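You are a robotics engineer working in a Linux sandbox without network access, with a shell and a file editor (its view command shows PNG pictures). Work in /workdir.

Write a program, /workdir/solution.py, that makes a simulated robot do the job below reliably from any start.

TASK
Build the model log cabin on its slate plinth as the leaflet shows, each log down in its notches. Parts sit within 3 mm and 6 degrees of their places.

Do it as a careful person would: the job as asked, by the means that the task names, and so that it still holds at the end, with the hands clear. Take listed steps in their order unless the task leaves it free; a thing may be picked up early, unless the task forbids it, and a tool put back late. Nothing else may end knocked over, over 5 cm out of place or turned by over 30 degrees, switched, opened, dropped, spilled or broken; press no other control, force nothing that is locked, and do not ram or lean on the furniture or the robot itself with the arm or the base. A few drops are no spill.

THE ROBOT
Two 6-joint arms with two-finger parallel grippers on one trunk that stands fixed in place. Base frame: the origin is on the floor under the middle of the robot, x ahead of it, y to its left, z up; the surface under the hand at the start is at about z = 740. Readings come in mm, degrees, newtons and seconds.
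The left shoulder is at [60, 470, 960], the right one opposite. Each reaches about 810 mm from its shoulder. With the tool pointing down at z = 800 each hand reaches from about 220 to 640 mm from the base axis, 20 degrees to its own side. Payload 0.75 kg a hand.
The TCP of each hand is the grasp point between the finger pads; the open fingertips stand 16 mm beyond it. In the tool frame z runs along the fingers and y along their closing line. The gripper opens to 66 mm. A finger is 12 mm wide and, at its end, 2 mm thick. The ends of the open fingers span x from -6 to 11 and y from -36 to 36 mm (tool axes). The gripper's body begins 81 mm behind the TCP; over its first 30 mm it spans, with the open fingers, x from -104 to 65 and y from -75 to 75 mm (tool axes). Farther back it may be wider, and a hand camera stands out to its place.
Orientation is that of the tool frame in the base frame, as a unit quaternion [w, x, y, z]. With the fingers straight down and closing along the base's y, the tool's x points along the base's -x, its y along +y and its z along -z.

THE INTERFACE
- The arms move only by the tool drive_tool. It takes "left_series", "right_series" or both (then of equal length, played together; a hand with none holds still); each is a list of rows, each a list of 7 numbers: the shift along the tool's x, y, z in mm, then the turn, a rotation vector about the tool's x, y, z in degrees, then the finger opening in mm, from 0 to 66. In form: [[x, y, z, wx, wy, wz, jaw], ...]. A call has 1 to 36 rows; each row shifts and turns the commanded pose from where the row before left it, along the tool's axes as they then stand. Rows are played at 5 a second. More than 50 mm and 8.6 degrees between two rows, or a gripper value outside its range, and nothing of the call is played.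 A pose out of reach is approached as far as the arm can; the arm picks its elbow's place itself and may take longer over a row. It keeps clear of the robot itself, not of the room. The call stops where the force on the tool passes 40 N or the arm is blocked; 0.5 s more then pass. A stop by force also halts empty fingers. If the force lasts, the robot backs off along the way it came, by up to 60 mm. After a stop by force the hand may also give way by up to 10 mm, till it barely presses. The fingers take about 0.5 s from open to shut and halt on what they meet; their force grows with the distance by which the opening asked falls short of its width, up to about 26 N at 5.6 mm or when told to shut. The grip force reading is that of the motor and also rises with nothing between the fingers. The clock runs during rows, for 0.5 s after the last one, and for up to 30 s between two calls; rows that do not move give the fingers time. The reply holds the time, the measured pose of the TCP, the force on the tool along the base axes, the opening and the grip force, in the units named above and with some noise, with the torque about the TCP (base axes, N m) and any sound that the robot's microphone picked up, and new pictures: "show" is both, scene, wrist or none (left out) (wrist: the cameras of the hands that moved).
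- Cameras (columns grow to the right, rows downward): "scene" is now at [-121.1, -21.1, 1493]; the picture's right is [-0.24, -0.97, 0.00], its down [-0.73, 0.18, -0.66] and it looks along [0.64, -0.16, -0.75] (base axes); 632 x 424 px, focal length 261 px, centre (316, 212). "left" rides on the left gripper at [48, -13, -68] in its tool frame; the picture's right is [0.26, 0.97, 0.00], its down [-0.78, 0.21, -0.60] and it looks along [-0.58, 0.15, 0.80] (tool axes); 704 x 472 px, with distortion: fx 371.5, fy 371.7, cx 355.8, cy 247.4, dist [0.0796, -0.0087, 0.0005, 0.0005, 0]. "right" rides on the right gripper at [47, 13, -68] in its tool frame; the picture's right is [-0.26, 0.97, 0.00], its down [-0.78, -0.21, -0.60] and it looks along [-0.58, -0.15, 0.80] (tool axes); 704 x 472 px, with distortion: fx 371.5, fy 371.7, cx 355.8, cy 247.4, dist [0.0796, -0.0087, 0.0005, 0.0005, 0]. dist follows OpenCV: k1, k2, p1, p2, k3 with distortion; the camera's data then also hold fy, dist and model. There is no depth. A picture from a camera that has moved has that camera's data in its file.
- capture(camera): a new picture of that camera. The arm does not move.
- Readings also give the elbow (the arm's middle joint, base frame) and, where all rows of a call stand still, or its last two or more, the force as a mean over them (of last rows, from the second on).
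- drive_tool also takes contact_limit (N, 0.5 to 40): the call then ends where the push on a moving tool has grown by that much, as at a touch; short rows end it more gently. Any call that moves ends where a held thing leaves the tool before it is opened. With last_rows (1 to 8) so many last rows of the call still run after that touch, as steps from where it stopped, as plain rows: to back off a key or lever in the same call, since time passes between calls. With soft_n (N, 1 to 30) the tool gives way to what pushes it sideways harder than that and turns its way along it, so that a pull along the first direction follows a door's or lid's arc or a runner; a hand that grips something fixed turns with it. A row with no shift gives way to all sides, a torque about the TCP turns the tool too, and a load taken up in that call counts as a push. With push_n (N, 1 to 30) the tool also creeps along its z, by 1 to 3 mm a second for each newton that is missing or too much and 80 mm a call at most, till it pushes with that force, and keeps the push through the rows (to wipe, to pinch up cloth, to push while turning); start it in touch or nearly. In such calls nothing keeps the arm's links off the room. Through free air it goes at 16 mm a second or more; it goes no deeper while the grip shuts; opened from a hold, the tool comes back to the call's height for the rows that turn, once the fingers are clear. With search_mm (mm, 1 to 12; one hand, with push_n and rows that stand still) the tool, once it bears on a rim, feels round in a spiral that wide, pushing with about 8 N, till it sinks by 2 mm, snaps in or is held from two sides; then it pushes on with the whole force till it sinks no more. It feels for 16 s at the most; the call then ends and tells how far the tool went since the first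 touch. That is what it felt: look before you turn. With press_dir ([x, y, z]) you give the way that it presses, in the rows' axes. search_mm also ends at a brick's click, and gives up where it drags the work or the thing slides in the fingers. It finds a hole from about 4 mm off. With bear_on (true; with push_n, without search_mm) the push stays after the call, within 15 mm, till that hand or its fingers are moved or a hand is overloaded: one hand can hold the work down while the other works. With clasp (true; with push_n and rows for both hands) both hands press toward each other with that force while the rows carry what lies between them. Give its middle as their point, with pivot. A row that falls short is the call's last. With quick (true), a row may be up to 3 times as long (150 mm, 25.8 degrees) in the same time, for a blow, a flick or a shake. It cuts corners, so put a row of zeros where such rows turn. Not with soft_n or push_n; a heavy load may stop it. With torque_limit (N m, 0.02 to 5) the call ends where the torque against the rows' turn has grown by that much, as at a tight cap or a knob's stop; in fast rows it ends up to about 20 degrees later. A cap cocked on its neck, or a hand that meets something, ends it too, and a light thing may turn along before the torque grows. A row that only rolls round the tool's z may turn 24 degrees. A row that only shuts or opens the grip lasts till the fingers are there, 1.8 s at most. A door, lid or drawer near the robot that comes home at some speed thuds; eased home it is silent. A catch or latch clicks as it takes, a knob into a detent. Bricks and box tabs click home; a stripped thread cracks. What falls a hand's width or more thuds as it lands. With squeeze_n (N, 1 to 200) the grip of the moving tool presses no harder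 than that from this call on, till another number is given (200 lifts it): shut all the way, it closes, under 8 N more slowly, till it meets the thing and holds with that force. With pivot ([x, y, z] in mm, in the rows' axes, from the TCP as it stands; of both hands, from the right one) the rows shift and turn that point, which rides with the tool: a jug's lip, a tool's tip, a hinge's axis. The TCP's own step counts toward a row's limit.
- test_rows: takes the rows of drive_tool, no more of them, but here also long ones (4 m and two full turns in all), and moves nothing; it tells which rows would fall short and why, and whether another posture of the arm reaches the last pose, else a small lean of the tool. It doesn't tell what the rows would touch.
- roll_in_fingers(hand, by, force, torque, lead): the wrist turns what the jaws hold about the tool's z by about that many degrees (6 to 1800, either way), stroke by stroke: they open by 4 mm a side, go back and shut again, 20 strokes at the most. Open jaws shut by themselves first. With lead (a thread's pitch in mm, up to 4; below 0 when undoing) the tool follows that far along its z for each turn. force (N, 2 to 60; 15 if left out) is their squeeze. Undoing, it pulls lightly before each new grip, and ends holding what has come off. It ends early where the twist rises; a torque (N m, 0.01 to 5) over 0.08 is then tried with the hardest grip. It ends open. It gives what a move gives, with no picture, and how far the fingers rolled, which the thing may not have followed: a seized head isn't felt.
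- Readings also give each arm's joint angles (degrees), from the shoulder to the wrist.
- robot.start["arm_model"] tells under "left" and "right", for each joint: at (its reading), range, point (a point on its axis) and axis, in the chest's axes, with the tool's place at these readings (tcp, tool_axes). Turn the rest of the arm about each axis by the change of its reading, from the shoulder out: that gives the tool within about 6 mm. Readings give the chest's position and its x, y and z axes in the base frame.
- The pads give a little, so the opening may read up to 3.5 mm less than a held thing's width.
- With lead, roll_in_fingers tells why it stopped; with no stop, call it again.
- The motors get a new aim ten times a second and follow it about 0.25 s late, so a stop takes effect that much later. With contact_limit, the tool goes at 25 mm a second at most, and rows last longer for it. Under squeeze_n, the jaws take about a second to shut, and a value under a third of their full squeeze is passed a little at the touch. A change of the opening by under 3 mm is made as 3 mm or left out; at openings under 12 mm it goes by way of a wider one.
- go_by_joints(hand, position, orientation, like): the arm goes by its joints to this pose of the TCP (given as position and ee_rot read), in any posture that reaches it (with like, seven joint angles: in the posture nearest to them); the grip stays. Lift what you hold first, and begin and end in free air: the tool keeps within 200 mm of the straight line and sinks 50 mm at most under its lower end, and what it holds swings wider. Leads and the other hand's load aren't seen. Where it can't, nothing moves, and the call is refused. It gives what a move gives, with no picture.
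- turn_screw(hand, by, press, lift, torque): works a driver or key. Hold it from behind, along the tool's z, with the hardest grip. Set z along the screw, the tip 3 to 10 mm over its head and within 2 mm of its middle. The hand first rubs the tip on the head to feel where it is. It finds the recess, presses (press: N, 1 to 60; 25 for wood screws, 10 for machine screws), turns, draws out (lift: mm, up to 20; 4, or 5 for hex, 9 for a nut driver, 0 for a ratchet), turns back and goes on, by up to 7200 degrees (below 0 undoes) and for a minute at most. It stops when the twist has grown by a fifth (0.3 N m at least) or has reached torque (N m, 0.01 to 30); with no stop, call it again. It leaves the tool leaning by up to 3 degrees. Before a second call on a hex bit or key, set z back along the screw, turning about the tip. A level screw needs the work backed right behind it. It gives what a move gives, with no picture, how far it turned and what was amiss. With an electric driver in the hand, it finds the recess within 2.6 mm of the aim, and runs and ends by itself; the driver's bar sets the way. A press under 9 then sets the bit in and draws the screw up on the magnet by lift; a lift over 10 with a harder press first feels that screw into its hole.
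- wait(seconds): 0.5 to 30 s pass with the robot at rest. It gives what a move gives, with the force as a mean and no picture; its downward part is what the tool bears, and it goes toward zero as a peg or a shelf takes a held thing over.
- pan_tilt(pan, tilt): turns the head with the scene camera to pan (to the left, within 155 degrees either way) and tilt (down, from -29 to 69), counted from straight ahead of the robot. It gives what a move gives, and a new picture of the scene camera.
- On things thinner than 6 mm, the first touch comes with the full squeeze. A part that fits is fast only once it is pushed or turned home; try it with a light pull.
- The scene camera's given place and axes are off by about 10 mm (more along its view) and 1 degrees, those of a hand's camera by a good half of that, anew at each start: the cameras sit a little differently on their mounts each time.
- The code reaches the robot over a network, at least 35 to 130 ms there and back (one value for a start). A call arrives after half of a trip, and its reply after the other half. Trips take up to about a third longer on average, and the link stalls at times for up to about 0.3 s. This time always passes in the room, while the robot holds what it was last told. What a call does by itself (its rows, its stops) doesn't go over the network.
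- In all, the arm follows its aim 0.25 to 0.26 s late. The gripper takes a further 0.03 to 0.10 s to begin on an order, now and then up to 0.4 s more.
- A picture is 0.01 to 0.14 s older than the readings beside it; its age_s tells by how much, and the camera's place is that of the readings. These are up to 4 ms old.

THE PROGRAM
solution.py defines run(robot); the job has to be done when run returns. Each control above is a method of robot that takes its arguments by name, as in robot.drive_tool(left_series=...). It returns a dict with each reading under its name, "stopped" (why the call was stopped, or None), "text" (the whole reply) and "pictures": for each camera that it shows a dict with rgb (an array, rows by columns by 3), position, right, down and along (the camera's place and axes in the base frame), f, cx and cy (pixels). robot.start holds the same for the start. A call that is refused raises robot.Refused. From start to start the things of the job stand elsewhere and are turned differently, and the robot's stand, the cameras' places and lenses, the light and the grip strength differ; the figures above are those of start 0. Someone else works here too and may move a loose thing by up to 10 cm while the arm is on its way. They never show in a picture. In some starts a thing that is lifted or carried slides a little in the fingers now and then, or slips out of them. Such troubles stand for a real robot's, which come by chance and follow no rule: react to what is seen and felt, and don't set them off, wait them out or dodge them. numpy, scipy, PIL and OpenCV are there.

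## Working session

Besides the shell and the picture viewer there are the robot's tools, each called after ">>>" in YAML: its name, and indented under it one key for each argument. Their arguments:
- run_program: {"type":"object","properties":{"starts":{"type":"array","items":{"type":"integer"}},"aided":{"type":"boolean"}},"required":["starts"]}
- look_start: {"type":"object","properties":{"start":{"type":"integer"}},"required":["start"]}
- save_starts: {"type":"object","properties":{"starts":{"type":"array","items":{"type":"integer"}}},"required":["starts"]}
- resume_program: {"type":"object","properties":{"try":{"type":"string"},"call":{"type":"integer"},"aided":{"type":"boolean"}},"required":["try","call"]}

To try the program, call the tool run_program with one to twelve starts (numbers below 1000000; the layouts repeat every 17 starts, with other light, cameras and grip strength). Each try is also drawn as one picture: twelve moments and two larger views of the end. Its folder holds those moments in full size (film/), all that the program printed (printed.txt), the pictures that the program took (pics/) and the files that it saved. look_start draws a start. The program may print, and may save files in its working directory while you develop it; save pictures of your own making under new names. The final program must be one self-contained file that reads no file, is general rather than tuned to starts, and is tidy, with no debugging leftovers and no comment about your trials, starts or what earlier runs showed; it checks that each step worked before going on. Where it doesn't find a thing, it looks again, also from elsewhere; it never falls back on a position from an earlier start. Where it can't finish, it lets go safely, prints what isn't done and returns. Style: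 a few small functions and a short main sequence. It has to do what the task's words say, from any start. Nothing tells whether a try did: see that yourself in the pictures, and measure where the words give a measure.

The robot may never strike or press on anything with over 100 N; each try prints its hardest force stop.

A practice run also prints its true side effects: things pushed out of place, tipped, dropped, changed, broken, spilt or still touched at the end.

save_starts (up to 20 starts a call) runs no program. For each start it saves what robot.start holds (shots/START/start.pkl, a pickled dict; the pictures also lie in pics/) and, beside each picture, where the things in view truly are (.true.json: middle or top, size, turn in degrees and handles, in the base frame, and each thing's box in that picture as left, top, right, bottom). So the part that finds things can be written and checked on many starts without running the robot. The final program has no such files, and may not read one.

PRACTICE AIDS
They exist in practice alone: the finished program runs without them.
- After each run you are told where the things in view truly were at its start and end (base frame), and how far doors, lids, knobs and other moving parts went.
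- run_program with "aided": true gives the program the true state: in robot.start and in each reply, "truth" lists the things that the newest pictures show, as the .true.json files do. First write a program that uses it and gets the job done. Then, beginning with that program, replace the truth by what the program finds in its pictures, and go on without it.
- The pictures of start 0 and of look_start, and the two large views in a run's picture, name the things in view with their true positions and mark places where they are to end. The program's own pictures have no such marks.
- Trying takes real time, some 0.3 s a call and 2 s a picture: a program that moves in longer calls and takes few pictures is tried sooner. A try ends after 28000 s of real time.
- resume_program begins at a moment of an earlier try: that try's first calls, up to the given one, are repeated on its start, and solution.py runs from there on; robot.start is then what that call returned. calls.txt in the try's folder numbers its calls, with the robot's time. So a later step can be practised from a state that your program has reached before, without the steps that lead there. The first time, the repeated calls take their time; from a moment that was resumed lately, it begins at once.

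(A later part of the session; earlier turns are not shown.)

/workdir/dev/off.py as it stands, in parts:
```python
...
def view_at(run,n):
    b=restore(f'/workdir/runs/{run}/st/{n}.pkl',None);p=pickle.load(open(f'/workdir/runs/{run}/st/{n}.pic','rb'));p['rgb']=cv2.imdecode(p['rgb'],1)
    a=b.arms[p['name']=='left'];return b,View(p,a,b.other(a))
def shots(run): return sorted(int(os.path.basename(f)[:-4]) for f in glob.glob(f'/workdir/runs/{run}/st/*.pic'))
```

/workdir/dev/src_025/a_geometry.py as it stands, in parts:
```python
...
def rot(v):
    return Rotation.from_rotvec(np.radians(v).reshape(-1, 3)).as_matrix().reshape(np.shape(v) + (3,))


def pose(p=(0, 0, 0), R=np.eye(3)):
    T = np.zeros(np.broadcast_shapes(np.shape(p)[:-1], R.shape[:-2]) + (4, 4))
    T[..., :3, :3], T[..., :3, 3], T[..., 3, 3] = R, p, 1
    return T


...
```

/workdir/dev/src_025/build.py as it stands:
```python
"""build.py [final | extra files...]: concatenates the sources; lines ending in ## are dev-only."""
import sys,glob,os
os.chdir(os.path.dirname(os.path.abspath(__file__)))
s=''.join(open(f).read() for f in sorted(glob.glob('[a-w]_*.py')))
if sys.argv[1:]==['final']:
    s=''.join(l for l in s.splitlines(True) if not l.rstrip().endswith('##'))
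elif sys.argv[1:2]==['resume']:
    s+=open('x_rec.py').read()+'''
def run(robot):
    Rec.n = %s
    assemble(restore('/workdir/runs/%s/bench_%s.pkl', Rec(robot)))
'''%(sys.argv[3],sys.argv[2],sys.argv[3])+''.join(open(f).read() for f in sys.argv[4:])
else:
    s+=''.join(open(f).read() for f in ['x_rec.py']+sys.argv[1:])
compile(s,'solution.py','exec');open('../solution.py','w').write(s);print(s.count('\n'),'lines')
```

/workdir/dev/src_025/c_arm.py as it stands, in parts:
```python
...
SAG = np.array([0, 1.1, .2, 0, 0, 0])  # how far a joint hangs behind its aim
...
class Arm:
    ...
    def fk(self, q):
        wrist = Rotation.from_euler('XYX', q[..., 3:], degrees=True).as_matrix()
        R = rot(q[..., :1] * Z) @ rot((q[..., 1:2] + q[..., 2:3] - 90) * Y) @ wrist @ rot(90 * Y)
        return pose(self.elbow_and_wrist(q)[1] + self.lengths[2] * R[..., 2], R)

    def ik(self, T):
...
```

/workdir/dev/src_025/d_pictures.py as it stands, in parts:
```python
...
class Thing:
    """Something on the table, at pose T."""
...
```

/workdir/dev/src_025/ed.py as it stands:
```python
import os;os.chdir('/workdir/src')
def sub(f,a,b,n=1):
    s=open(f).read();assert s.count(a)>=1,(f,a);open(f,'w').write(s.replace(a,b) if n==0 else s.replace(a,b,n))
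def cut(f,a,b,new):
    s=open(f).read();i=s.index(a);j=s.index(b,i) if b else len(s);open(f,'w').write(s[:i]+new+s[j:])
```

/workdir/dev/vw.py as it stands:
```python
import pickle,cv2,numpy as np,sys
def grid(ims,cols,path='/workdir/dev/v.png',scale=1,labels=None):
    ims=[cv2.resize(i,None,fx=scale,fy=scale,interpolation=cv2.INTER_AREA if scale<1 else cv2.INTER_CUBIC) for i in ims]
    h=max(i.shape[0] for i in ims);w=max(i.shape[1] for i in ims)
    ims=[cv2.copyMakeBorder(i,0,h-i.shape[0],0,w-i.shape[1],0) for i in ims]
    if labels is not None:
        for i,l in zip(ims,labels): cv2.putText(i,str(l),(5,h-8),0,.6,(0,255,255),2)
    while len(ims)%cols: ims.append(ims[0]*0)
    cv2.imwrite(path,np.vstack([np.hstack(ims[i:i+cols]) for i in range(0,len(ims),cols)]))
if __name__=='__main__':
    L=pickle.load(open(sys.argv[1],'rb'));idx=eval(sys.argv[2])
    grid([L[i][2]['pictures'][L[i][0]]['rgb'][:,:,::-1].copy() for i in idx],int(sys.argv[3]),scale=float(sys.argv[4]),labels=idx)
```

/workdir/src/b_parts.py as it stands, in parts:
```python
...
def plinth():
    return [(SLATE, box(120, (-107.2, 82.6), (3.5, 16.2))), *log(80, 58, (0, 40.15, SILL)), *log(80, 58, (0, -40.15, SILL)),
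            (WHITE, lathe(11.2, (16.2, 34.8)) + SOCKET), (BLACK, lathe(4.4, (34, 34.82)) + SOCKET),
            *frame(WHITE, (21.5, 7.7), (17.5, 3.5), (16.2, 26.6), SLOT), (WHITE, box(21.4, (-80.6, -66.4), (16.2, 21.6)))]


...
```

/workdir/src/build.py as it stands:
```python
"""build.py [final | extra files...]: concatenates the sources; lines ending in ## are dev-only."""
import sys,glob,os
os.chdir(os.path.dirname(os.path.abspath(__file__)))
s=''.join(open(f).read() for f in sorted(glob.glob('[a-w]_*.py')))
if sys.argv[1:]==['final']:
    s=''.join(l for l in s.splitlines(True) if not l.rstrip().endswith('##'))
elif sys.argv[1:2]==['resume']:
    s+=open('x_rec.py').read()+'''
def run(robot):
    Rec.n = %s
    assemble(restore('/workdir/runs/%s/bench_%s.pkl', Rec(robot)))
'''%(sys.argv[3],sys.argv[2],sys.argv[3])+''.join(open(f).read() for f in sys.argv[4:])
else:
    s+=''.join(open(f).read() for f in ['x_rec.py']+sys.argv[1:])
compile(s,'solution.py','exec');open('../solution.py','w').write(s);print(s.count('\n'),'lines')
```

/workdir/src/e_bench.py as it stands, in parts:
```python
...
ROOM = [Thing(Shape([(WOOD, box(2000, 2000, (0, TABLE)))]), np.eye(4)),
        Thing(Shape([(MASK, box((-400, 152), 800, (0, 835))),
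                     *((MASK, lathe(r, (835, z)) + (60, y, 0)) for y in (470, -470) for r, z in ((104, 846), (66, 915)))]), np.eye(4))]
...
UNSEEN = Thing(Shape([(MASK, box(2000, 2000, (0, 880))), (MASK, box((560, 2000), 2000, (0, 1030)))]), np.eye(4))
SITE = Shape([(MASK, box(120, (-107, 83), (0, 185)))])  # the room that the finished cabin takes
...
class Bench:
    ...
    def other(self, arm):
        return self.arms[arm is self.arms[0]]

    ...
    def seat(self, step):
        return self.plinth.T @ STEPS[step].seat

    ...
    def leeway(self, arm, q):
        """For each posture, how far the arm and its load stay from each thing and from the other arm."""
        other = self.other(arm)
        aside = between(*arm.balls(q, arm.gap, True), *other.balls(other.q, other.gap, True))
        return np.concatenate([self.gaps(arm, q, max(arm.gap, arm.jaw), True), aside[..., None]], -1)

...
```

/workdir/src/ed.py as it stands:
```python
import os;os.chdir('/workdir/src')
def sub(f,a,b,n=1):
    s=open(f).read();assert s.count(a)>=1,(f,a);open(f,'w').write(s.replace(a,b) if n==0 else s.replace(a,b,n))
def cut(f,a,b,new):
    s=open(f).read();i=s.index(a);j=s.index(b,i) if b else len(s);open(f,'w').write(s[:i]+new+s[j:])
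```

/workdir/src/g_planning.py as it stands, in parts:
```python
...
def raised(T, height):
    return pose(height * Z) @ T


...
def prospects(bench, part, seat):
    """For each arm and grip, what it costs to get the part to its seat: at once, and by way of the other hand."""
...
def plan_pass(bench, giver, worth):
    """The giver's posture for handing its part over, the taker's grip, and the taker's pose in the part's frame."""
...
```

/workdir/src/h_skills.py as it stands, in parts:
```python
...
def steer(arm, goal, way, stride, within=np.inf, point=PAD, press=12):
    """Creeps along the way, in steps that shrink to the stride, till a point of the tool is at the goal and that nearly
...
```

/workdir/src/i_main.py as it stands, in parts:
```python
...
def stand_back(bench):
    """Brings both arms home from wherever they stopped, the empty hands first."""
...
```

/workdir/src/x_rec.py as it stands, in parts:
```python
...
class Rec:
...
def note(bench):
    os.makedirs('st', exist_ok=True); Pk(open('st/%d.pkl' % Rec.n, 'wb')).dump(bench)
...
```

```bash
cd /workdir/dev; cat > t47.py <<'E'
"""offline smoke test with a kinematic robot"""
import sys,re;sys.path.insert(0,'/workdir/dev')
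from off import *
os.chdir('/tmp')
class Kin:
    Refused=KeyError
    def __init__(s,b): s.b=b;b.robot=s;s.T={a.name:a.fk(a.aim) for a in b.arms};s.g={a.name:a.gap for a in b.arms};[setattr(a,'robot',s) for a in b.arms]
    def r(s):
        r=dict(stopped=None)
        for a in s.b.arms:
            T=a.fk(a.ik(s.T[a.name])+SAG);h=a.name;r|={h+'_position':T[:3,3],h+'_ee_rot':np.roll(Rotation.from_matrix(T[:3,:3]).as_quat(),1),h+'_finger_gap':max(s.g[h],19 if s.g[h]==0 else 0),h+'_wrist_force':0}
        Rec.last=r;return r
    def drive_tool(s,**k):
        for h in s.T:
            for row in k.get(h+'_series',[]): s.T[h]=s.T[h]@pose(row[:3],rot(row[3:6]));s.g[h]=row[6]
        return s.r()
    def go_by_joints(s,**k): return s.r()
    def test_rows(s,**k): return {}
if __name__=='__main__':
    run='025_start26';N=shots(run);n=max(k for k in N if k<912);b,v=view_at(run,n);Kin(b);S.P=lambda *a:a[0][:4]!='    ' and print(*a)
    g=next(a for a in b.arms if a.load)
    for _ in range(3): plan_pass(b,g,np.minimum(*[x[b.other(g)] for x in prospects(b,g.load,b.seat(len(b.built)))]))
    stand_back(b);print([a.at_home for a in b.arms])
    b.room=[*ROOM,UNSEEN,Thing(SITE,b.plinth.T)];note(b);b.room=ROOM
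    b,v=view_at('025_start21',507);Kin(b);a=v.arm;print(b.leeway(a,a.q).min());S.P=print;steer(a,raised(a.pose,.8)@pose(X),-Z,1,.4,a.hold[:3,3],2);a.load=None;stand_back(b);print([a.at_home for a in b.arms])
E
OMP_NUM_THREADS=1 python t47.py | cut -c1-170
```

```text
Traceback (most recent call last):
  File "/workdir/dev/t47.py", line 22, in <module>
    for _ in range(3): plan_pass(b,g,np.minimum(*[x[b.other(g)] for x in prospects(b,g.load,b.seat(len(b.built)))]))
                       ~~~~~~~~~^^^^^^^^^^^^^^^^^^^^^^^^^^^^^^^^^^^^^^^^^^^^^^^^^^^^^^^^^^^^^^^^^^^^^^^^^^^^^^^^^^^^
  File "/workdir/solution.py", line 1194, in plan_pass
    k = k[bench.gaps(giver, np.array([q[k], away[k]]), 50, True).min((0, 2)) > 28]
          ~~~~~~~~~~^^^^^^^^^^^^^^^^^^^^^^^^^^^^^^^^^^^^^^^^^^^^
  File "/workdir/solution.py", line 809, in gaps
    hand, balls = hand_balls(jaw), arm.balls(q, jaw, loaded)
                                   ~~~~~~~~~^^^^^^^^^^^^^^^^
  File "/workdir/solution.py", line 371, in balls
    return np.concatenate([apply(self.tool(q), hand[:, :3]), forearm], -2), np.r_[hand[:, 3], [40] * 5]
                                 ~~~~~~~~~^^^
  File "/workdir/solution.py", line 347, in tool
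    return self.base(self.error) @ self.fk(q + self.error[6:12])
                                   ~~~~~~~^^^^^^^^^^^^^^^^^^^^^^
  File "/workdir/solution.py", line 324, in fk
    wrist = Rotation.from_euler('XYX', q[..., 3:], degrees=True).as_matrix()
            ~~~~~~~~~~~~~~~~~~~^^^^^^^^^^^^^^^^^^^^^^^^^^^^^^^^^
  File "scipy/spatial/transform/_rotation.pyx", line 1428, in scipy.spatial.transform._rotation.Rotation.from_euler
  File "scipy/spatial/transform/_rotation.pyx", line 541, in scipy.spatial.transform._rotation._format_angles
ValueError: Expected `angles` to be at most 2-dimensional with width equal to number of axes specified, got (2, 700, 3) for shape
```

```bash
cd /workdir/src; python - <<'E'
import sys;sys.path.insert(0,'/workdir/src')
from ed import *
sub('c_arm.py',"Rotation.from_euler('XYX', q[..., 3:], degrees=True).as_matrix()","rot(q[..., 3:4] * X) @ rot(q[..., 4:5] * Y) @ rot(q[..., 5:] * X)")
E
python build.py; cd ../dev; OMP_NUM_THREADS=1 python t47.py | cut -c1-170
```

```text
1616 lines
pass cost 13.8 grip 5 [ -45.94   51.37   94.12 -121.16   77.75  -83.23] [ 44.37  31.75 109.49 132.93  55.27 -99.03] [307.03 -24.37 930.26]
pass cost 14.2 grip 5 [ -40.68   33.34  118.67 -144.46   63.56  -37.73] [ 41.77  61.17  54.78 100.55  74.94 -96.34] [362.92  74.22 942.82]
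pass cost 13.3 grip 5 [ -38.91   53.22  108.08 -122.76   96.79  -72.41] [ 52.49  39.42  89.13 118.59  37.25 -79.07] [302.41  60.12 918.72]
[np.True_, np.True_]
-2.664001083374023
    creep 0.0 -> -8.1 owed 0.0 [ 0.09 -1.75  0.    0.28 -0.33  0.03]
    creep 0.0 -> -8.1 owed 0.0 [ 0.05 -0.96  0.    0.39 -0.29 -0.04]
    creep 0.0 -> -8.1 owed 0.0 [ 0.03 -0.53  0.    0.45 -0.26 -0.07]
    slack [ 0. -1. -0.] [ 0.  -1.1 -0.2 -0.   0.   0. ] [ 489.56 -258.4   803.86]
    creep 3.0 -> 4.9 owed 0.0 [-0.46 -0.13  0.   -0.05  0.17  0.02]
    creep 3.0 -> 1.9 owed 0.0 [-0.32 -0.09  0.   -0.04  0.11  0.03]
    creep 1.9 -> 0.0 owed 0.0 [-0.21 -0.06  0.   -0.04  0.08  0.03]
    creep 22.5 -> 12.5 owed 0.0 [-0.58 -0.16  0.   -0.03  0.06  0.03]
    creep 12.5 -> 0.0 owed 0.0 [-0.58 -0.16  0.   -0.02  0.02  0.01]
[np.True_, np.True_]
```

>>> run_program:
  starts: [17,18,19,20,23,25,29,30,32]
  aided: true

```text
start 17: the program ran to its end; ended at 2023 s after 1528 calls; force stops 0; side effects: none; picture: runs/027_start17/film.png
truly, at the start (base frame, mm): cabin plinth middle [436.0, -211.0, 757.0], turned -85.0 degrees; short log middle [278.0, -443.0, 759.0], turned -92.0 degrees; long log middle [269.0, 149.0, 759.0], turned -89.0 degrees; short log middle [330.0, -445.0, 759.0], turned -92.0 degrees; long log middle [323.0, 109.0, 759.0], turned 80.0 degrees; short log middle [382.0, -447.0, 759.0], turned -92.0 degrees; long log middle [373.0, 150.0, 759.0], turned -89.0 degrees; short log middle [433.0, -450.0, 759.0], turned -92.0 degrees; long log middle [425.0, 150.0, 759.0], turned -89.0 degrees; short log middle [485.0, -452.0, 759.0], turned -92.0 degrees; long log middle [477.0, 151.0, 759.0], turned -89.0 degrees; short log middle [537.0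, -454.0, 759.0], turned -92.0 degrees; long log middle [529.0, 151.0, 759.0], turned -89.0 degrees; gable middle [271.0, -597.0, 772.0], turned -92.0 degrees; gable middle [323.0, -599.0, 772.0], turned -92.0 degrees; long log middle [475.0, 32.0, 759.0], turned -177.0 degrees
truly, at the end (base frame, mm): cabin plinth middle [436.0, -211.0, 757.0], turned -85.0 degrees; short log middle [443.0, -153.0, 806.0], turned -174.0 degrees; long log middle [408.0, -214.0, 777.0], turned -85.0 degrees; short log middle [454.0, -268.0, 806.0], turned -173.0 degrees; long log middle [488.0, -206.0, 777.0], turned 95.0 degrees; short log middle [442.0, -152.0, 767.0], turned -175.0 degrees; long log middle [488.0, -206.0, 797.0], turned -84.0 degrees; short log middle [454.0, -267.0, 767.0], turned -175.0 degrees; long log middle [409.0, -216.0, 797.0], turned -84.0 degrees; short log middle [454.0, -268.0, 787.0], turned -174.0 degrees; long log middle [488.0, -206.0, 816.0], turned 96.0 degrees; short log middle [443.0, -153.0, 787.0], turned -174.0 degrees; long log middle [409.0, -214.0, 816.0], turned 96.0 degrees; gable middle [442.0, -152.0, 839.0], turned -174.0 degrees; long log middle [448.0, -210.0, 851.0], turned 96.0 degrees; toy door middle [390.0, -216.0, 786.0], turned -84.0 degrees
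The cabin is built.

start 18: the program ran to its end; ended at 2154 s after 1573 calls; force stops 0; side effects: none; picture: runs/027_start18/film.png
truly, at the start (base frame, mm): cabin plinth middle [416.0, -189.0, 757.0], turned -5.0 degrees; short log middle [270.0, -458.0, 759.0], turned -88.0 degrees; long log middle [261.0, 145.0, 759.0], turned -85.0 degrees; short log middle [322.0, -456.0, 759.0], turned -88.0 degrees; long log middle [313.0, 149.0, 759.0], turned -85.0 degrees; short log middle [374.0, -455.0, 759.0], turned -88.0 degrees; long log middle [365.0, 154.0, 759.0], turned -85.0 degrees; short log middle [426.0, -453.0, 759.0], turned -88.0 degrees; long log middle [417.0, 159.0, 759.0], turned -85.0 degrees; short log middle [478.0, -451.0, 759.0], turned -88.0 degrees; long log middle [468.0, 164.0, 759.0], turned -85.0 degrees; short log middle [530.0, -449.0, 759.0], turned -88.0 degrees; long log middle [520.0, 168.0, 759.0], turned -85.0 degrees; gable middle [276.0, -612.0, 772.0], turned -88.0 degrees; gable middle [327.0, -610.0, 772.0], turned -88.0 degrees; long log middle [402.0, 35.0, 759.0], turned 5.0 degrees
truly, at the end (base frame, mm): cabin plinth middle [416.0, -189.0, 757.0], turned -5.0 degrees; short log middle [360.0, -170.0, 806.0], turned 86.0 degrees; long log middle [420.0, -137.0, 777.0], turned 175.0 degrees; long log middle [421.0, -136.0, 797.0], turned 175.0 degrees; short log middle [475.0, -181.0, 787.0], turned 85.0 degrees; long log middle [414.0, -215.0, 797.0], turned 175.0 degrees; short log middle [359.0, -173.0, 767.0], turned 85.0 degrees; long log middle [420.0, -136.0, 816.0], turned 175.0 degrees; short log middle [359.0, -171.0, 787.0], turned 85.0 degrees; long log middle [414.0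, -216.0, 816.0], turned 175.0 degrees; short log middle [474.0, -182.0, 767.0], turned 85.0 degrees; long log middle [416.0, -177.0, 851.0], turned -5.0 degrees; gable middle [359.0, -172.0, 839.0], turned -95.0 degrees; long log middle [413.0, -216.0, 777.0], turned -5.0 degrees; toy door middle [412.0, -236.0, 786.0], turned -5.0 degrees; cabin roof middle [417.0, -177.0, 857.0], turned -5.0 degrees
Trouble: the door is not where it was
The cabin is built.

start 19: the program ran to its end; ended at 1878 s after 1438 calls; force stops 0; side effects: none; picture: runs/027_start19/film.png
truly, at the start (base frame, mm): cabin plinth middle [450.0, -311.0, 757.0], turned 174.0 degrees; short log middle [327.0, -549.0, 759.0], turned -93.0 degrees; long log middle [321.0, 83.0, 759.0], turned -97.0 degrees; short log middle [379.0, -551.0, 759.0], turned -93.0 degrees; long log middle [373.0, 77.0, 759.0], turned -97.0 degrees; short log middle [431.0, -554.0, 759.0], turned -93.0 degrees; long log middle [424.0, 71.0, 759.0], turned -97.0 degrees; short log middle [483.0, -556.0, 759.0], turned -93.0 degrees; long log middle [476.0, 65.0, 759.0], turned -97.0 degrees; short log middle [535.0, -559.0, 759.0], turned -93.0 degrees; long log middle [527.0, 59.0, 759.0], turned -97.0 degrees; short log middle [587.0, -562.0, 759.0], turned -93.0 degrees; long log middle [579.0, 53.0, 759.0], turned -97.0 degrees; gable middle [320.0, -702.0, 772.0], turned -93.0 degrees; gable middle [372.0, -705.0, 772.0], turned -93.0 degrees; long log middle [436.0, -53.0, 759.0], turned -7.0 degrees
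truly, at the end (base frame, mm): cabin plinth middle [450.0, -311.0, 757.0], turned 174.0 degrees; short log middle [508.0, -330.0, 806.0], turned 84.0 degrees; long log middle [454.0, -283.0, 777.0], turned 174.0 degrees; short log middle [392.0, -317.0, 767.0], turned 84.0 degrees; long log middle [445.0, -364.0, 797.0], turned 174.0 degrees; short log middle [508.0, -329.0, 767.0], turned 84.0 degrees; long log middle [454.0, -284.0, 797.0], turned 174.0 degrees; short log middle [391.0, -318.0, 787.0], turned 84.0 degrees; long log middle [446.0, -364.0, 816.0], turned 174.0 degrees; short log middle [507.0, -329.0, 787.0], turned 84.0 degrees; long log middle [454.0, -284.0, 816.0], turned 174.0 degrees; short log middle [392.0, -317.0, 806.0], turned 85.0 degrees; gable middle [392.0, -319.0, 839.0], turned 85.0 degrees; gable middle [507.0, -329.0, 839.0], turned -95.0 degrees; long log middle [446.0, -363.0, 777.0], turned -6.0 degrees; toy door middle [456.0, -265.0, 786.0], turned 174.0 degrees
The cabin is built.

start 20: the program ran to its end; ended at 1967 s after 1414 calls; force stops 0; side effects: none; picture: runs/027_start20/film.png
truly, at the start (base frame, mm): cabin plinth middle [379.0, -323.0, 757.0], turned -91.0 degrees; short log middle [227.0, -555.0, 759.0], turned -92.0 degrees; long log middle [225.0, 40.0, 759.0], turned -89.0 degrees; short log middle [279.0, -556.0, 759.0], turned -92.0 degrees; long log middle [277.0, 42.0, 759.0], turned -89.0 degrees; short log middle [331.0, -558.0, 759.0], turned -92.0 degrees; long log middle [332.0, 24.0, 759.0], turned 99.0 degrees; short log middle [382.0, -559.0, 759.0], turned -92.0 degrees; long log middle [381.0, 44.0, 759.0], turned -89.0 degrees; short log middle [434.0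, -561.0, 759.0], turned -92.0 degrees; long log middle [433.0, 45.0, 759.0], turned -89.0 degrees; short log middle [486.0, -562.0, 759.0], turned -92.0 degrees; long log middle [537.0, 57.0, 750.0], turned 92.0 degrees; gable middle [222.0, -709.0, 772.0], turned -92.0 degrees; gable middle [274.0, -710.0, 772.0], turned -92.0 degrees; long log middle [358.0, -79.0, 759.0], turned 1.0 degrees
truly, at the end (base frame, mm): cabin plinth middle [379.0, -323.0, 757.0], turned -91.0 degrees; short log middle [394.0, -265.0, 806.0], turned 179.0 degrees; long log middle [353.0, -322.0, 797.0], turned -91.0 degrees; short log middle [391.0, -381.0, 806.0], turned -2.0 degrees; long log middle [431.0, -325.0, 777.0], turned -91.0 degrees; short log middle [393.0, -265.0, 787.0], turned -1.0 degrees; long log middle [351.0, -322.0, 777.0], turned 89.0 degrees; short log middle [390.0, -381.0, 767.0], turned -2.0 degrees; long log middle [432.0, -324.0, 816.0], turned -91.0 degrees; short log middle [393.0, -265.0, 767.0], turned -1.0 degrees; long log middle [352.0, -323.0, 816.0], turned -92.0 degrees; short log middle [391.0, -382.0, 787.0], turned -1.0 degrees; long log middle [391.0, -324.0, 851.0], turned 88.0 degrees; gable middle [393.0, -266.0, 839.0], turned -2.0 degrees; long log middle [432.0, -324.0, 797.0], turned 89.0 degrees; toy door middle [333.0, -322.0, 786.0], turned 89.0 degrees
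The cabin is built.

start 23: the program ran to its end; ended at 2502 s after 1586 calls; force stops 0; side effects: none; picture: runs/027_start23/film.png
truly, at the start (base frame, mm): cabin plinth middle [404.0, -131.0, 757.0], turned 86.0 degrees; short log middle [274.0, -352.0, 759.0], turned -88.0 degrees; long log middle [271.0, 278.0, 759.0], turned -94.0 degrees; short log middle [326.0, -350.0, 759.0], turned -88.0 degrees; long log middle [312.0, 330.0, 759.0], turned 83.0 degrees; short log middle [378.0, -348.0, 759.0], turned -88.0 degrees; long log middle [375.0, 270.0, 759.0], turned -94.0 degrees; short log middle [430.0, -347.0, 759.0], turned -88.0 degrees; long log middle [426.0, 266.0, 759.0], turned -94.0 degrees; short log middle [482.0, -345.0, 759.0], turned -88.0 degrees; long log middle [478.0, 262.0, 759.0], turned -94.0 degrees; short log middle [534.0, -343.0, 759.0], turned -88.0 degrees; long log middle [576.0, 310.0, 757.0], turned -63.0 degrees; gable middle [280.0, -506.0, 772.0], turned -88.0 degrees; gable middle [332.0, -504.0, 772.0], turned -88.0 degrees; long log middle [391.0, 146.0, 759.0], turned -4.0 degrees
truly, at the end (base frame, mm): cabin plinth middle [404.0, -131.0, 757.0], turned 86.0 degrees; short log middle [353.0, -109.0, 777.0], turned -94.0 degrees; long log middle [271.0, 278.0, 759.0], turned -94.0 degrees; short log middle [397.0, -70.0, 787.0], turned 177.0 degrees; long log middle [312.0, 330.0, 759.0], turned 83.0 degrees; short log middle [396.0, -72.0, 767.0], turned 176.0 degrees; long log middle [340.0, -367.0, 759.0], turned 4.0 degrees; short log middle [389.0, -187.0, 767.0], turned 176.0 degrees; long log middle [434.0, -131.0, 797.0], turned 87.0 degrees; short log middle [391.0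, -186.0, 787.0], turned 177.0 degrees; long log middle [478.0, 262.0, 759.0], turned -94.0 degrees; short log middle [396.0, -71.0, 807.0], turned 177.0 degrees; long log middle [353.0, -127.0, 797.0], turned -93.0 degrees; gable middle [280.0, -508.0, 772.0], turned -88.0 degrees; gable middle [332.0, -506.0, 772.0], turned -88.0 degrees; long log middle [433.0, -131.0, 777.0], turned 87.0 degrees
Trouble: the short log does not go in
Trouble: the short log does not go in
Trouble: the short log does not go in
Trouble: the short log does not go in
Not in place: short log, long log, long log, door, gable, gable, long log, roof, chimney, flagpole

start 25: the program ran to its end; ended at 1868 s after 1413 calls; force stops 0; side effects: none; picture: runs/027_start25/film.png
truly, at the start (base frame, mm): cabin plinth middle [415.0, -318.0, 757.0], turned -81.0 degrees; short log middle [244.0, -471.0, 759.0], turned -87.0 degrees; long log middle [211.0, 63.0, 759.0], turned -90.0 degrees; short log middle [282.0, -538.0, 759.0], turned -90.0 degrees; long log middle [263.0, 63.0, 759.0], turned -90.0 degrees; short log middle [334.0, -538.0, 759.0], turned -90.0 degrees; long log middle [315.0, 63.0, 759.0], turned -90.0 degrees; short log middle [386.0, -538.0, 759.0], turned -90.0 degrees; long log middle [367.0, 62.0, 759.0], turned -90.0 degrees; short log middle [438.0, -538.0, 759.0], turned -90.0 degrees; long log middle [419.0, 62.0, 759.0], turned -90.0 degrees; short log middle [490.0, -538.0, 759.0], turned -90.0 degrees; long log middle [480.0, 130.0, 759.0], turned -78.0 degrees; gable middle [230.0, -692.0, 772.0], turned -90.0 degrees; gable middle [311.0, -686.0, 772.0], turned 82.0 degrees; long log middle [295.0, -59.0, 759.0], turned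 2.0 degrees
truly, at the end (base frame, mm): cabin plinth middle [415.0, -318.0, 757.0], turned -81.0 degrees; short log middle [419.0, -258.0, 806.0], turned 9.0 degrees; long log middle [427.0, -315.0, 851.0], turned -81.0 degrees; long log middle [387.0, -321.0, 777.0], turned -81.0 degrees; short log middle [419.0, -258.0, 787.0], turned 9.0 degrees; long log middle [467.0, -309.0, 797.0], turned -81.0 degrees; short log middle [437.0, -373.0, 767.0], turned 9.0 degrees; long log middle [388.0, -321.0, 797.0], turned -81.0 degrees; short log middle [418.0, -259.0, 767.0], turned 9.0 degrees; long log middle [467.0, -309.0, 816.0], turned -81.0 degrees; short log middle [436.0, -373.0, 787.0], turned 8.0 degrees; long log middle [389.0, -321.0, 816.0], turned -81.0 degrees; gable middle [418.0, -258.0, 839.0], turned -171.0 degrees; long log middle [467.0, -310.0, 777.0], turned 99.0 degrees; toy door middle [369.0, -325.0, 786.0], turned -81.0 degrees; cabin roof middle [427.0, -315.0, 857.0], turned -81.0 degrees
The cabin is built.

start 29: the program ran to its end; ended at 4347 s after 2161 calls; force stops 0; side effects: none; picture: runs/027_start29/film.png
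truly, at the start (base frame, mm): cabin plinth middle [473.0, -310.0, 757.0], turned -95.0 degrees; short log middle [324.0, -535.0, 759.0], turned -91.0 degrees; long log middle [324.0, 88.0, 759.0], turned -92.0 degrees; short log middle [376.0, -536.0, 759.0], turned -91.0 degrees; long log middle [376.0, 86.0, 759.0], turned -92.0 degrees; short log middle [428.0, -536.0, 759.0], turned -91.0 degrees; long log middle [428.0, 84.0, 759.0], turned -92.0 degrees; short log middle [480.0, -537.0, 759.0], turned -91.0 degrees; long log middle [480.0, 82.0, 759.0], turned -92.0 degrees; short log middle [532.0, -538.0, 759.0], turned -91.0 degrees; long log middle [532.0, 79.0, 759.0], turned -92.0 degrees; short log middle [584.0, -538.0, 759.0], turned -91.0 degrees; long log middle [627.0, 75.0, 757.0], turned 56.0 degrees; gable middle [322.0, -689.0, 772.0], turned -91.0 degrees; gable middle [374.0, -690.0, 772.0], turned -91.0 degrees; long log middle [481.0, -38.0, 759.0], turned -174.0 degrees
truly, at the end (base frame, mm): cabin plinth middle [473.0, -310.0, 757.0], turned -95.0 degrees; short log middle [489.0, -252.0, 806.0], turned -5.0 degrees; long log middle [445.0, -307.0, 777.0], turned -95.0 degrees; short log middle [480.0, -368.0, 767.0], turned -5.0 degrees; long log middle [524.0, -313.0, 797.0], turned -95.0 degrees; short log middle [489.0, -253.0, 767.0], turned -5.0 degrees; long log middle [445.0, -308.0, 797.0], turned -95.0 degrees; short log middle [480.0, -368.0, 787.0], turned -5.0 degrees; long log middle [524.0, -314.0, 816.0], turned -94.0 degrees; short log middle [489.0, -253.0, 787.0], turned -5.0 degrees; short log middle [480.0, -368.0, 806.0], turned -5.0 degrees; long log middle [485.0, -310.0, 851.0], turned -95.0 degrees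; gable middle [490.0, -253.0, 839.0], turned 175.0 degrees; toy door middle [426.0, -305.0, 786.0], turned -95.0 degrees; cabin roof middle [485.0, -311.0, 858.0], turned -95.0 degrees; toy chimney middle [484.0, -102.0, 773.0], turned 137.0 degrees
Trouble: the fingers missed the long log
Trouble: no chimney is to be seen
Trouble: no chimney is to be seen
Trouble: no chimney is to be seen
Trouble: no chimney is to be seen
Not in place: chimney, flagpole

start 30: the program ran to its end; ended at 2519 s after 1769 calls; force stops 0; side effects: none; picture: runs/027_start30/film.png
truly, at the start (base frame, mm): cabin plinth middle [398.0, -229.0, 757.0], turned -91.0 degrees; short log middle [230.0, -438.0, 759.0], turned -90.0 degrees; long log middle [210.0, 176.0, 759.0], turned -91.0 degrees; short log middle [282.0, -438.0, 759.0], turned -90.0 degrees; long log middle [263.0, 218.0, 759.0], turned 100.0 degrees; short log middle [334.0, -438.0, 759.0], turned -90.0 degrees; long log middle [314.0, 174.0, 759.0], turned -91.0 degrees; short log middle [386.0, -438.0, 759.0], turned -90.0 degrees; long log middle [366.0, 173.0, 759.0], turned -91.0 degrees; short log middle [438.0, -438.0, 759.0], turned -90.0 degrees; long log middle [418.0, 172.0, 759.0], turned -91.0 degrees; short log middle [490.0, -438.0, 759.0], turned -90.0 degrees; long log middle [470.0, 171.0, 759.0], turned -91.0 degrees; gable middle [230.0, -592.0, 772.0], turned -90.0 degrees; gable middle [282.0, -592.0, 772.0], turned -90.0 degrees; long log middle [381.0, 50.0, 759.0], turned 172.0 degrees
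truly, at the end (base frame, mm): cabin plinth middle [398.0, -229.0, 757.0], turned -91.0 degrees; short log middle [412.0, -171.0, 806.0], turned -1.0 degrees; long log middle [410.0, -228.0, 851.0], turned -91.0 degrees; short log middle [409.0, -287.0, 806.0], turned 179.0 degrees; long log middle [370.0, -228.0, 797.0], turned 89.0 degrees; short log middle [411.0, -171.0, 787.0], turned 179.0 degrees; long log middle [371.0, -228.0, 777.0], turned -91.0 degrees; short log middle [410.0, -287.0, 787.0], turned 179.0 degrees; long log middle [450.0, -229.0, 797.0], turned -91.0 degrees; short log middle [409.0, -287.0, 767.0], turned 179.0 degrees; long log middle [450.0, -230.0, 816.0], turned -91.0 degrees; short log middle [412.0, -171.0, 767.0], turned 179.0 degrees; long log middle [370.0, -228.0, 816.0], turned 89.0 degrees; gable middle [412.0, -170.0, 839.0], turned -1.0 degrees; gable middle [409.0, -287.0, 839.0], turned -1.0 degrees; long log middle [451.0, -230.0, 777.0], turned -91.0 degrees
Trouble: the door is not where it was
Trouble: the door is not where it was
Trouble: a flagpole is out of place
The cabin is built.

start 32: the program ran to its end; ended at 3672 s after 1929 calls; force stops 0; side effects: none; picture: runs/027_start32/film.png
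truly, at the start (base frame, mm): cabin plinth middle [382.0, -184.0, 757.0], turned 6.0 degrees; short log middle [280.0, -438.0, 759.0], turned -90.0 degrees; long log middle [272.0, 145.0, 759.0], turned -87.0 degrees; short log middle [332.0, -438.0, 759.0], turned -90.0 degrees; long log middle [324.0, 148.0, 759.0], turned -87.0 degrees; short log middle [384.0, -438.0, 759.0], turned -90.0 degrees; long log middle [376.0, 150.0, 759.0], turned -87.0 degrees; short log middle [436.0, -438.0, 759.0], turned -90.0 degrees; long log middle [427.0, 153.0, 759.0], turned -87.0 degrees; short log middle [488.0, -438.0, 759.0], turned -90.0 degrees; long log middle [479.0, 155.0, 759.0], turned -87.0 degrees; short log middle [540.0, -438.0, 759.0], turned -90.0 degrees; long log middle [564.0, 161.0, 758.0], turned 126.0 degrees; gable middle [280.0, -592.0, 772.0], turned -90.0 degrees; gable middle [332.0, -592.0, 772.0], turned -90.0 degrees; long log middle [461.0, 41.0, 759.0], turned -3.0 degrees
truly, at the end (base frame, mm): cabin plinth middle [382.0, -184.0, 757.0], turned 6.0 degrees; short log middle [322.0, -178.0, 807.0], turned -84.0 degrees; long log middle [376.0, -132.0, 777.0], turned -173.0 degrees; short log middle [438.0, -166.0, 807.0], turned -84.0 degrees; long log middle [385.0, -211.0, 777.0], turned -174.0 degrees; short log middle [439.0, -165.0, 767.0], turned -84.0 degrees; long log middle [376.0, -132.0, 797.0], turned -174.0 degrees; short log middle [323.0, -178.0, 767.0], turned -85.0 degrees; long log middle [377.0, -132.0, 817.0], turned 5.0 degrees; short log middle [438.0, -166.0, 787.0], turned -84.0 degrees; long log middle [384.0, -211.0, 817.0], turned 5.0 degrees; short log middle [323.0, -177.0, 787.0], turned -84.0 degrees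; long log middle [566.0, 163.0, 758.0], turned 125.0 degrees; gable middle [438.0, -167.0, 840.0], turned 95.0 degrees; gable middle [323.0, -178.0, 840.0], turned 96.0 degrees; long log middle [384.0, -211.0, 797.0], turned 6.0 degrees
Trouble: the fingers missed the long log
Trouble: the fingers missed the long log
Trouble: the fingers missed the long log
Trouble: the fingers missed the long log
Trouble: the fingers missed the long log
Not in place: long log, roof, chimney, flagpole
```

```bash
cd /workdir/dev; python score.py 027 | cut -c1-220; for d in ../runs/027*; do grep "  ALL" $d/out.txt | tail -1; done
```

```text
027_start17 L0 END [] call 1528 | retries [] | straightened 15 | passes 4
   MINE 0.9 0.9 1.5 0.2 0.8 0.9 0.8 0.8 1.0 0.5 0.7 0.6 0.5 0.6 0.3 0.4 0.6 0.4 0.4
   TRUE 1.0 1.3 0.6 0.7 0.8 0.9 0.6 2.7 1.0 1.1 0.8 1.1 - 1.3 1.6 0.7 - - - | yaw<=2 tilt<=0
027_start18 L1 END [] call 1573 | retries [] | straightened 15 | passes 3
   MINE 0.6 0.4 0.3 0.4 0.4 0.3 0.3 0.5 1.0 1.0 1.0 0.9 1.0 1.3 0.3 0.6 0.7 0.2 0.2
   TRUE 0.9 1.4 0.7 1.0 0.9 0.8 0.9 1.8 1.5 1.9 1.1 1.1 - 1.5 1.1 1.3 - - - | yaw<=1 tilt<=0
   12:door is not where it was call 946
027_start19 L2 END [] call 1438 | retries [15] | straightened 15 | passes 1
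   MINE 0.5 1.2 1.2 1.0 1.3 0.5 0.5 0.9 0.9 0.3 0.7 0.5 0.9 0.5 0.2 0.6 0.5 0.9 0.6
   TRUE 1.0 1.7 1.5 1.2 0.9 0.8 1.0 1.3 1.2 1.9 1.8 1.4 - 2.3 1.2 1.6 - - - | yaw<=1 tilt<=0
027_start20 L3 END [] call 1414 | retries [] | straightened 15 | passes 1
   MINE 0.7 0.8 0.2 0.6 0.6 0.3 1.3 1.1 0.2 0.7 0.8 1.2 0.2 0.5 0.3 0.6 0.6 0.3 0.6
   TRUE 0.5 0.8 1.2 0.6 1.1 0.8 0.7 1.9 1.0 1.8 0.9 1.2 - 1.1 1.4 1.0 - - - | yaw<=1 tilt<=0
027_start23 L6 END ['short log', 'long log', 'long log', 'door', 'gable', ' | retries [9, 9, 9, 9, 9, 9, 9, 9] | straightened 7 | passes 3
   MINE 1.2 0.9 0.5 0.6 0.5 0.5 0.9 0.8 2.4 - - - - - - - - - -
   TRUE 0.5 1.7 - 2.3 2.6 3.9 1.4 3.0 1.3 4.8 - 6.6 - - - - - - - | yaw<=1 tilt<=1
   9:short log does not go in call 1005 ; 9:short log does not go in call 1106 ; 9:short log does not go in call 1215 ; 9:short log does not go in call 1555
027_start25 L8 END [] call 1413 | retries [] | straightened 15 | passes 1
   MINE 0.7 1.3 0.5 0.5 0.5 0.5 0.3 0.8 0.4 1.0 0.6 0.2 0.5 0.5 0.6 1.2 1.1 1.0 0.4
   TRUE 0.9 0.4 0.5 1.5 0.6 1.3 0.9 1.5 1.1 1.4 1.0 2.1 - 1.1 1.3 1.2 - - - | yaw<=1 tilt<=0
027_start29 L12 END ['chimney', 'flagpole'] call 2161 | retries [] | straightened 14 | passes 2
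   MINE 0.7 0.5 0.7 0.6 0.3 0.5 0.7 0.5 0.6 0.6 0.9 0.6 0.9 0.4 0.5 0.6 0.4 - -
   TRUE 0.9 1.4 1.4 0.7 0.9 1.4 2.0 0.6 1.1 2.0 1.5 0.9 - 1.3 1.1 1.3 - - - | yaw<=1 tilt<=0
   3:fingers missed long log call 409 ; 17:no chimney is to be seen call 1605 ; 17:no chimney is to be seen call 1789 ; 17:no chimney is to be seen call 1972 ; 17:no chimney is to be seen call 2155
027_start30 L13 END [] call 1769 | retries [] | straightened 15 | passes 2
   MINE 1.5 0.7 0.7 0.3 0.5 0.4 1.2 0.7 0.5 1.1 1.0 0.3 0.8 0.6 0.8 1.4 0.9 1.1 0.6
   TRUE 0.5 0.8 0.7 1.0 0.8 0.5 1.1 0.6 0.7 1.0 0.8 0.8 - 1.1 1.7 1.4 - - - | yaw<=0 tilt<=0
   12:door is not where it was call 962 ; 12:door is not where it was call 1029 ; 18:a flagpole is out of place call 1600
027_start32 L15 END ['long log', 'roof', 'chimney', 'flagpole'] call 1929 | retries [] | straightened 12 | passes 2
   MINE 1.0 0.8 0.4 0.6 0.5 0.9 0.3 0.5 0.6 0.6 0.5 0.8 0.3 1.2 0.6 - - - -
   TRUE 1.0 0.4 0.6 0.8 0.6 0.9 0.6 1.2 0.6 1.1 0.6 1.2 - 1.4 0.2 - - - - | yaw<=1 tilt<=0
   10:fingers missed long log call 821 ; 15:fingers missed long log call 1439 ; 15:fingers missed long log call 1654 ; 15:fingers missed long log call 1788 ; 15:fingers missed long log call 1923
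  ALL 0.5 1.1 0.7 0.2 0.8 0.3 0.7 1.7 0.5 0.2 0.7 1.1 0.5 0.4 0.3 0.5 0.7 0.4 0.4 tilt [ 0.04 -0.07] z 739.9
  ALL 0.6 0.7 0.5 0.6 0.6 0.7 1.2 1.7 1.5 1.8 0.1 1.3 1.0 0.4 0.5 0.8 1.3 0.1 0.2 tilt [0.1  0.02] z 740.1
  ALL 0.5 1.2 1.0 0.5 0.3 0.4 0.3 0.8 1.2 1.2 1.1 1.1 0.9 0.4 0.7 0.8 1.2 0.7 0.7 tilt [-0.02 -0.03] z 740.1
  ALL 0.7 0.8 0.4 0.1 0.7 0.2 1.0 1.8 1.3 1.2 0.3 1.0 0.2 0.4 0.7 0.8 1.1 0.4 0.7 tilt [ 0.14 -0.04] z 740.3
  ALL 0.8 1.2 0.9 2.1 1.9 3.3 2.5 4.8 2.4 tilt [-0.02 -0.01] z 740.1
  ALL 1.2 0.3 0.6 0.7 0.4 1.2 0.4 1.0 1.0 1.2 0.7 1.6 0.5 0.6 0.4 1.2 1.0 1.1 0.7 tilt [ 0.07 -0.12] z 739.9
  ALL 0.9 0.7 0.7 0.6 0.8 0.3 1.3 0.3 1.1 0.8 0.9 0.6 0.9 0.6 0.6 0.9 0.4 tilt [ 0.01 -0.04] z 740.0
  ALL 0.4 0.6 0.3 0.3 0.6 1.1 0.6 0.2 0.6 0.8 0.8 0.5 0.8 0.8 1.0 1.2 1.0 1.3 0.8 tilt [0.04 0.03] z 739.9
  ALL 1.1 0.9 0.3 1.1 0.4 0.8 0.5 1.7 0.5 0.7 0.6 1.1 0.3 1.1 0.5 tilt [-0.02 -0.02] z 739.9
```

```bash
cd /workdir/runs/027_start23; grep -nE "^survey|explain.*log|^STEP [0-3] |^plan|seen|INSPECT [23] |hold" out.txt | head -62 | cut -c1-260
```

```text
35:  explain | long log 729/729 0.52 [429. 212. 764.] [ 0.04 -0.05  1.  ] | short log 851/851 0.75 [431. 244. 763.] [-0.07  0.05  1.  ] | gable 792/792 0.67 [433. 242. 748.] [0.09 0.08 0.99]
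36:  explain | long log 861/861 0.78 [583. 307. 758.] [0.07 0.13 0.99] | short log 764/764 0.72 [589. 292. 758.] [0.06 0.12 0.99]
37:  explain | long log 393/393 0.64 [318. 325. 761.] [0.01 0.   1.  ] | short log 329/329 0.60 [316. 308. 765.] [-0.04 -0.09  0.99] | gable 313/313 0.59 [315. 308. 753.] [ 0.02 -0.1   1.  ]
38:  explain | gable 546/546 0.70 [272. 253. 746.] [ 0.16 -0.22  0.96] | long log 670/670 0.73 [277. 273. 761.] [ 0.01 -0.06  1.  ] | short log 582/582 0.70 [277. 256. 765.] [-0.07 -0.06  1.  ]
39:  explain | gable 623/623 0.59 [ 336. -511.  749.] [0. 0. 1.] | long log 344/344 0.38 [ 335. -495.  751.] [-0.05 -0.06  1.  ] | short log 550/550 0.43 [ 337. -510.  756.] [0.01 0.07 1.  ] | gable 624/624 0.59 [ 336. -511.  749.] [-0. -0.  1.]
40:  explain | gable 1197/1197 0.50 [407. 137. 753.] [-0.01 -0.39  0.92] | long log 1636/1636 0.71 [398. 141. 759.] [-0.  0.  1.] | short log 1399/1399 0.62 [381. 142. 759.] [0. 0. 1.]
41:  explain | gable 788/788 0.69 [488. 238. 746.] [-0.13 -0.26  0.96] | long log 961/961 0.79 [485. 258. 760.] [0.01 0.11 0.99] | short log 865/865 0.75 [483. 241. 763.] [-0.05  0.07  1.  ] | gable 788/788 0.69 [488. 238. 746.] [0.13 0.26 0.96]
42:  explain | gable 254/254 0.36 [ 280. -479.  744.] [-0.06 -0.09  0.99] | long log 392/392 0.39 [ 281. -440.  765.] [-0.1  -0.09  0.99] | short log 330/330 0.43 [ 280. -407.  758.] [0.04 0.05 1.  ]
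43:  explain | short log 527/527 0.73 [ 541. -348.  759.] [0. 0. 1.]
44:  explain | long log 216/216 0.54 [ 279. -375.  753.] [0.08 0.02 1.  ] | short log 177/177 0.44 [ 280. -408.  755.] [ 0.02 -0.04  1.  ]
46:  explain | short log 354/354 0.39 [ 280. -519.  746.] [ 0.18 -0.03  0.98] | gable 308/308 0.55 [ 283. -512.  749.] [-0.  0.  1.]
47:  explain | short log 653/653 0.64 [ 332. -356.  759.] [-0. -0.  1.] | gable 545/545 0.54 [ 333. -357.  752.] [0.01 0.08 1.  ]
49:  explain | short log 155/155 0.65 [ 490. -350.  759.] [ 0. -0.  1.]
50:  explain | short log 357/357 0.68 [ 385. -354.  760.] [0.01 0.08 1.  ]
51:  explain | short log 128/128 0.64 [ 437. -352.  760.] [-0.02  0.02  1.  ]
52:  explain | short log 132/132 0.81 [434. 279. 759.] [ 0.02 -0.06  1.  ]
53:survey leaflet 0.75 | roof 0.72 | chimney 0.76 | flagpole 0.67 | short log 0.81 | long log 0.78 | long log 0.67 | long log 0.75 | gable 0.69 | long log 0.72 | long log 0.80 | short log 0.76 | long log 0.66 | gable 0.60 | short log 0.77 | short log 0.69 | sh
68:  explain | long log 991/991 0.81 [433. 262. 759.] [0. 0. 1.] | short log 856/856 0.75 [431. 245. 761.] [-0.05  0.02  1.  ] | gable 774/774 0.66 [432. 242. 745.] [0.13 0.07 0.99]
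69:  explain | short log 606/606 0.76 [ 541. -349.  759.] [-0.  0.  1.]
70:  explain | long log 441/441 0.70 [ 332. -374.  759.] [-0.  0.  1.] | short log 742/742 0.77 [ 332. -356.  759.] [0. 0. 1.] | gable 554/554 0.61 [ 332. -356.  752.] [-0.01 -0.01  1.  ]
73:  explain | short log 226/226 0.69 [ 489. -350.  759.] [ 0. -0.  1.]
74:  explain | short log 199/199 0.69 [ 436. -352.  759.] [-0.  0.  1.]
75:  explain | short log 402/402 0.75 [ 384. -354.  759.] [ 0. -0.  1.]
77:  explain | short log 123/123 0.66 [379. 248. 757.] [ 0.06 -0.01  1.  ]
78:survey leaflet 0.75 | roof 0.72 | chimney 0.76 | flagpole 0.67 | long log 0.79 | long log 0.66 | long log 0.75 | gable 0.69 | long log 0.73 | long log 0.80 | long log 0.68 | gable 0.59 | long log 0.81 | short log 0.77 | short log 0.77 | short log 0.69 | sho
93:survey leaflet 0.75 | roof 0.73 | chimney 0.76 | flagpole 0.67 | long log 0.78 | long log 0.66 | long log 0.75 | gable 0.69 | long log 0.73 | long log 0.80 | long log 0.68 | gable 0.59 | long log 0.81 | short log 0.77 | short log 0.77 | short log 0.69 | sho
108:survey leaflet 0.75 | roof 0.72 | chimney 0.77 | flagpole 0.67 | long log 0.78 | long log 0.70 | long log 0.76 | gable 0.66 | long log 0.74 | long log 0.80 | long log 0.66 | gable 0.61 | long log 0.81 | short log 0.75 | short log 0.76 | short log 0.68 | sh
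123:survey leaflet 0.75 | roof 0.72 | chimney 0.77 | flagpole 0.67 | long log 0.78 | long log 0.70 | long log 0.76 | gable 0.66 | long log 0.74 | long log 0.80 | long log 0.65 | gable 0.61 | long log 0.81 | short log 0.75 | short log 0.76 | short log 0.68 | sh
138:survey leaflet 0.75 | roof 0.72 | chimney 0.77 | flagpole 0.67 | long log 0.78 | long log 0.70 | long log 0.76 | gable 0.66 | long log 0.74 | long log 0.80 | long log 0.65 | gable 0.61 | long log 0.81 | short log 0.75 | short log 0.76 | short log 0.68 | sh
153:survey leaflet 0.76 | roof 0.73 | chimney 0.77 | flagpole 0.68 | long log 0.77 | long log 0.74 | long log 0.76 | gable 0.66 | long log 0.74 | long log 0.80 | long log 0.65 | gable 0.61 | long log 0.79 | short log 0.76 | short log 0.76 | short log 0.70 | sh
168:survey leaflet 0.76 | roof 0.73 | chimney 0.77 | flagpole 0.69 | long log 0.77 | long log 0.74 | long log 0.76 | gable 0.66 | long log 0.74 | long log 0.80 | long log 0.65 | gable 0.61 | long log 0.79 | short log 0.76 | short log 0.76 | short log 0.70 | sh
183:survey leaflet 0.76 | roof 0.73 | chimney 0.77 | flagpole 0.69 | long log 0.77 | long log 0.74 | long log 0.76 | gable 0.66 | long log 0.74 | long log 0.80 | long log 0.65 | gable 0.61 | long log 0.79 | short log 0.76 | short log 0.76 | short log 0.70 | sh
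198:survey leaflet 0.77 | roof 0.73 | chimney 0.76 | flagpole 0.69 | long log 0.77 | long log 0.74 | long log 0.74 | gable 0.66 | long log 0.72 | long log 0.79 | long log 0.65 | gable 0.64 | long log 0.79 | short log 0.76 | short log 0.76 | short log 0.70 | sh
213:survey leaflet 0.77 | roof 0.73 | chimney 0.76 | flagpole 0.69 | long log 0.77 | long log 0.74 | long log 0.74 | gable 0.66 | long log 0.72 | long log 0.79 | long log 0.65 | gable 0.64 | long log 0.79 | short log 0.76 | short log 0.76 | short log 0.70 | sh
228:survey leaflet 0.77 | roof 0.73 | chimney 0.76 | flagpole 0.69 | long log 0.77 | long log 0.74 | long log 0.74 | gable 0.66 | long log 0.72 | long log 0.79 | long log 0.65 | gable 0.64 | long log 0.79 | short log 0.76 | short log 0.76 | short log 0.70 | sh
242:STEP 0 short log call 180 time 500.9 cpu 289 22:38:09
243:plan right short log [ 383.1  -353.4   758.65] cost 1.1 grip 5 jaw 36 [ 21.8   33.96 111.5   -1.04  34.45 -68.53] [-0.  0. -1.] cant 0
245:  seen 0.70 [ 0.57 -9.67 -0.   -0.   -0.   -0.06] call 184
246:plan right short log [ 383.68 -363.07  758.65] cost 1.1 grip 5 jaw 36 [ 20.25  33.63 112.16  -1.04  34.12 -70.02] [ 0. -0. -1.] cant 0
248:  seen 0.70 [ 0.13 -0.15  0.    0.    0.    0.16] call 188
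270:  hold 0.67 0.67 [-9.6  -0.06 -0.26  0.07  0.12 -0.18] call 211
290:  hold 0.70 0.70 [-0.01  0.03 -0.19  0.08  0.01 -0.23] call 229
303:STEP 1 short log call 249 time 626.9 cpu 298 22:40:14
304:plan right short log [ 435.48 -351.56  758.65] cost 1.1 grip 5 jaw 36 [ 19.25  39.88  99.62  -1.02  40.41 -71.13] [ 0.  0. -1.] cant 0
306:  seen 0.74 [-0.29 -0.2  -0.   -0.    0.    0.05] call 253
328:  hold 0.73 0.74 [ 0.28 -0.05  0.1   0.04  0.06 -0.41] call 276
351:  hold 0.60 0.60 [ 0.01 -0.01 -0.32  0.12 -0.5  -0.23] call 297
364:STEP 2 long log call 314 time 709.9 cpu 302 22:41:45
365:plan right long log [ 279.46 -374.98  758.65] cost 1.3 grip 4 jaw 36 [ 26.08  22.77 133.93  -1.09  23.22 -64.01] [-0. -0. -1.] cant 0
367:  seen 0.74 [ 0.53 -0.06 -0.    0.   -0.    0.39] call 318
390:  hold 0.45 0.46 [-0.97  0.06 -0.63  0.03  0.   -0.  ] call 342
414:  hold 0.45 0.45 [-0.07  0.03 -0.13  0.09 -0.17 -0.08] call 364
426:INSPECT 2 long log 0.47 0.76 [-0.3   0.29  0.42  0.23 -0.22  0.92] off 0.6 rise 0.8 call 382
428:STEP 3 long log call 383 time 800.2 cpu 309 22:43:24
429:plan left long log [396.69 142.54 758.65] cost 12.1 grip 85 jaw 36 [-41.88  54.01  71.22   0.5   54.02 -39.96] [-0.  0. -1.] cant 0
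431:  seen 0.80 [-0.68  0.24 -0.   -0.   -0.    0.04] call 387
453:  hold 0.51 0.51 [-0.14 -0.13 -0.42  0.13  0.57 -0.16] [ 1.37 -0.43  0.87  0.12 -0.18 -0.18 -0.01] call 412
479:  hold 0.55 0.56 [-0.04 -0.15  0.08  0.07 -0.47 -0.35] call 441
501:  hold 0.68 0.68 [ 0.24  0.04 -0.24  0.13 -0.17 -0.25] call 461
512:INSPECT 2 long log 0.49 0.77 [-0.34  0.26  0.29 -0.09 -0.29  0.88] off 0.5 rise 0.7 call 477
513:INSPECT 3 long log 0.71 0.77 [-0.02  0.    0.59 -0.29 -0.28  0.11] off 0.6 rise 1.0 call 477
516:plan right short log [ 330.78 -355.28  758.65] cost 1.1 grip 5 jaw 36 [ 25.19  28.54 122.37  -1.06  29.   -65.18] [-0.  0. -1.] cant 0
```

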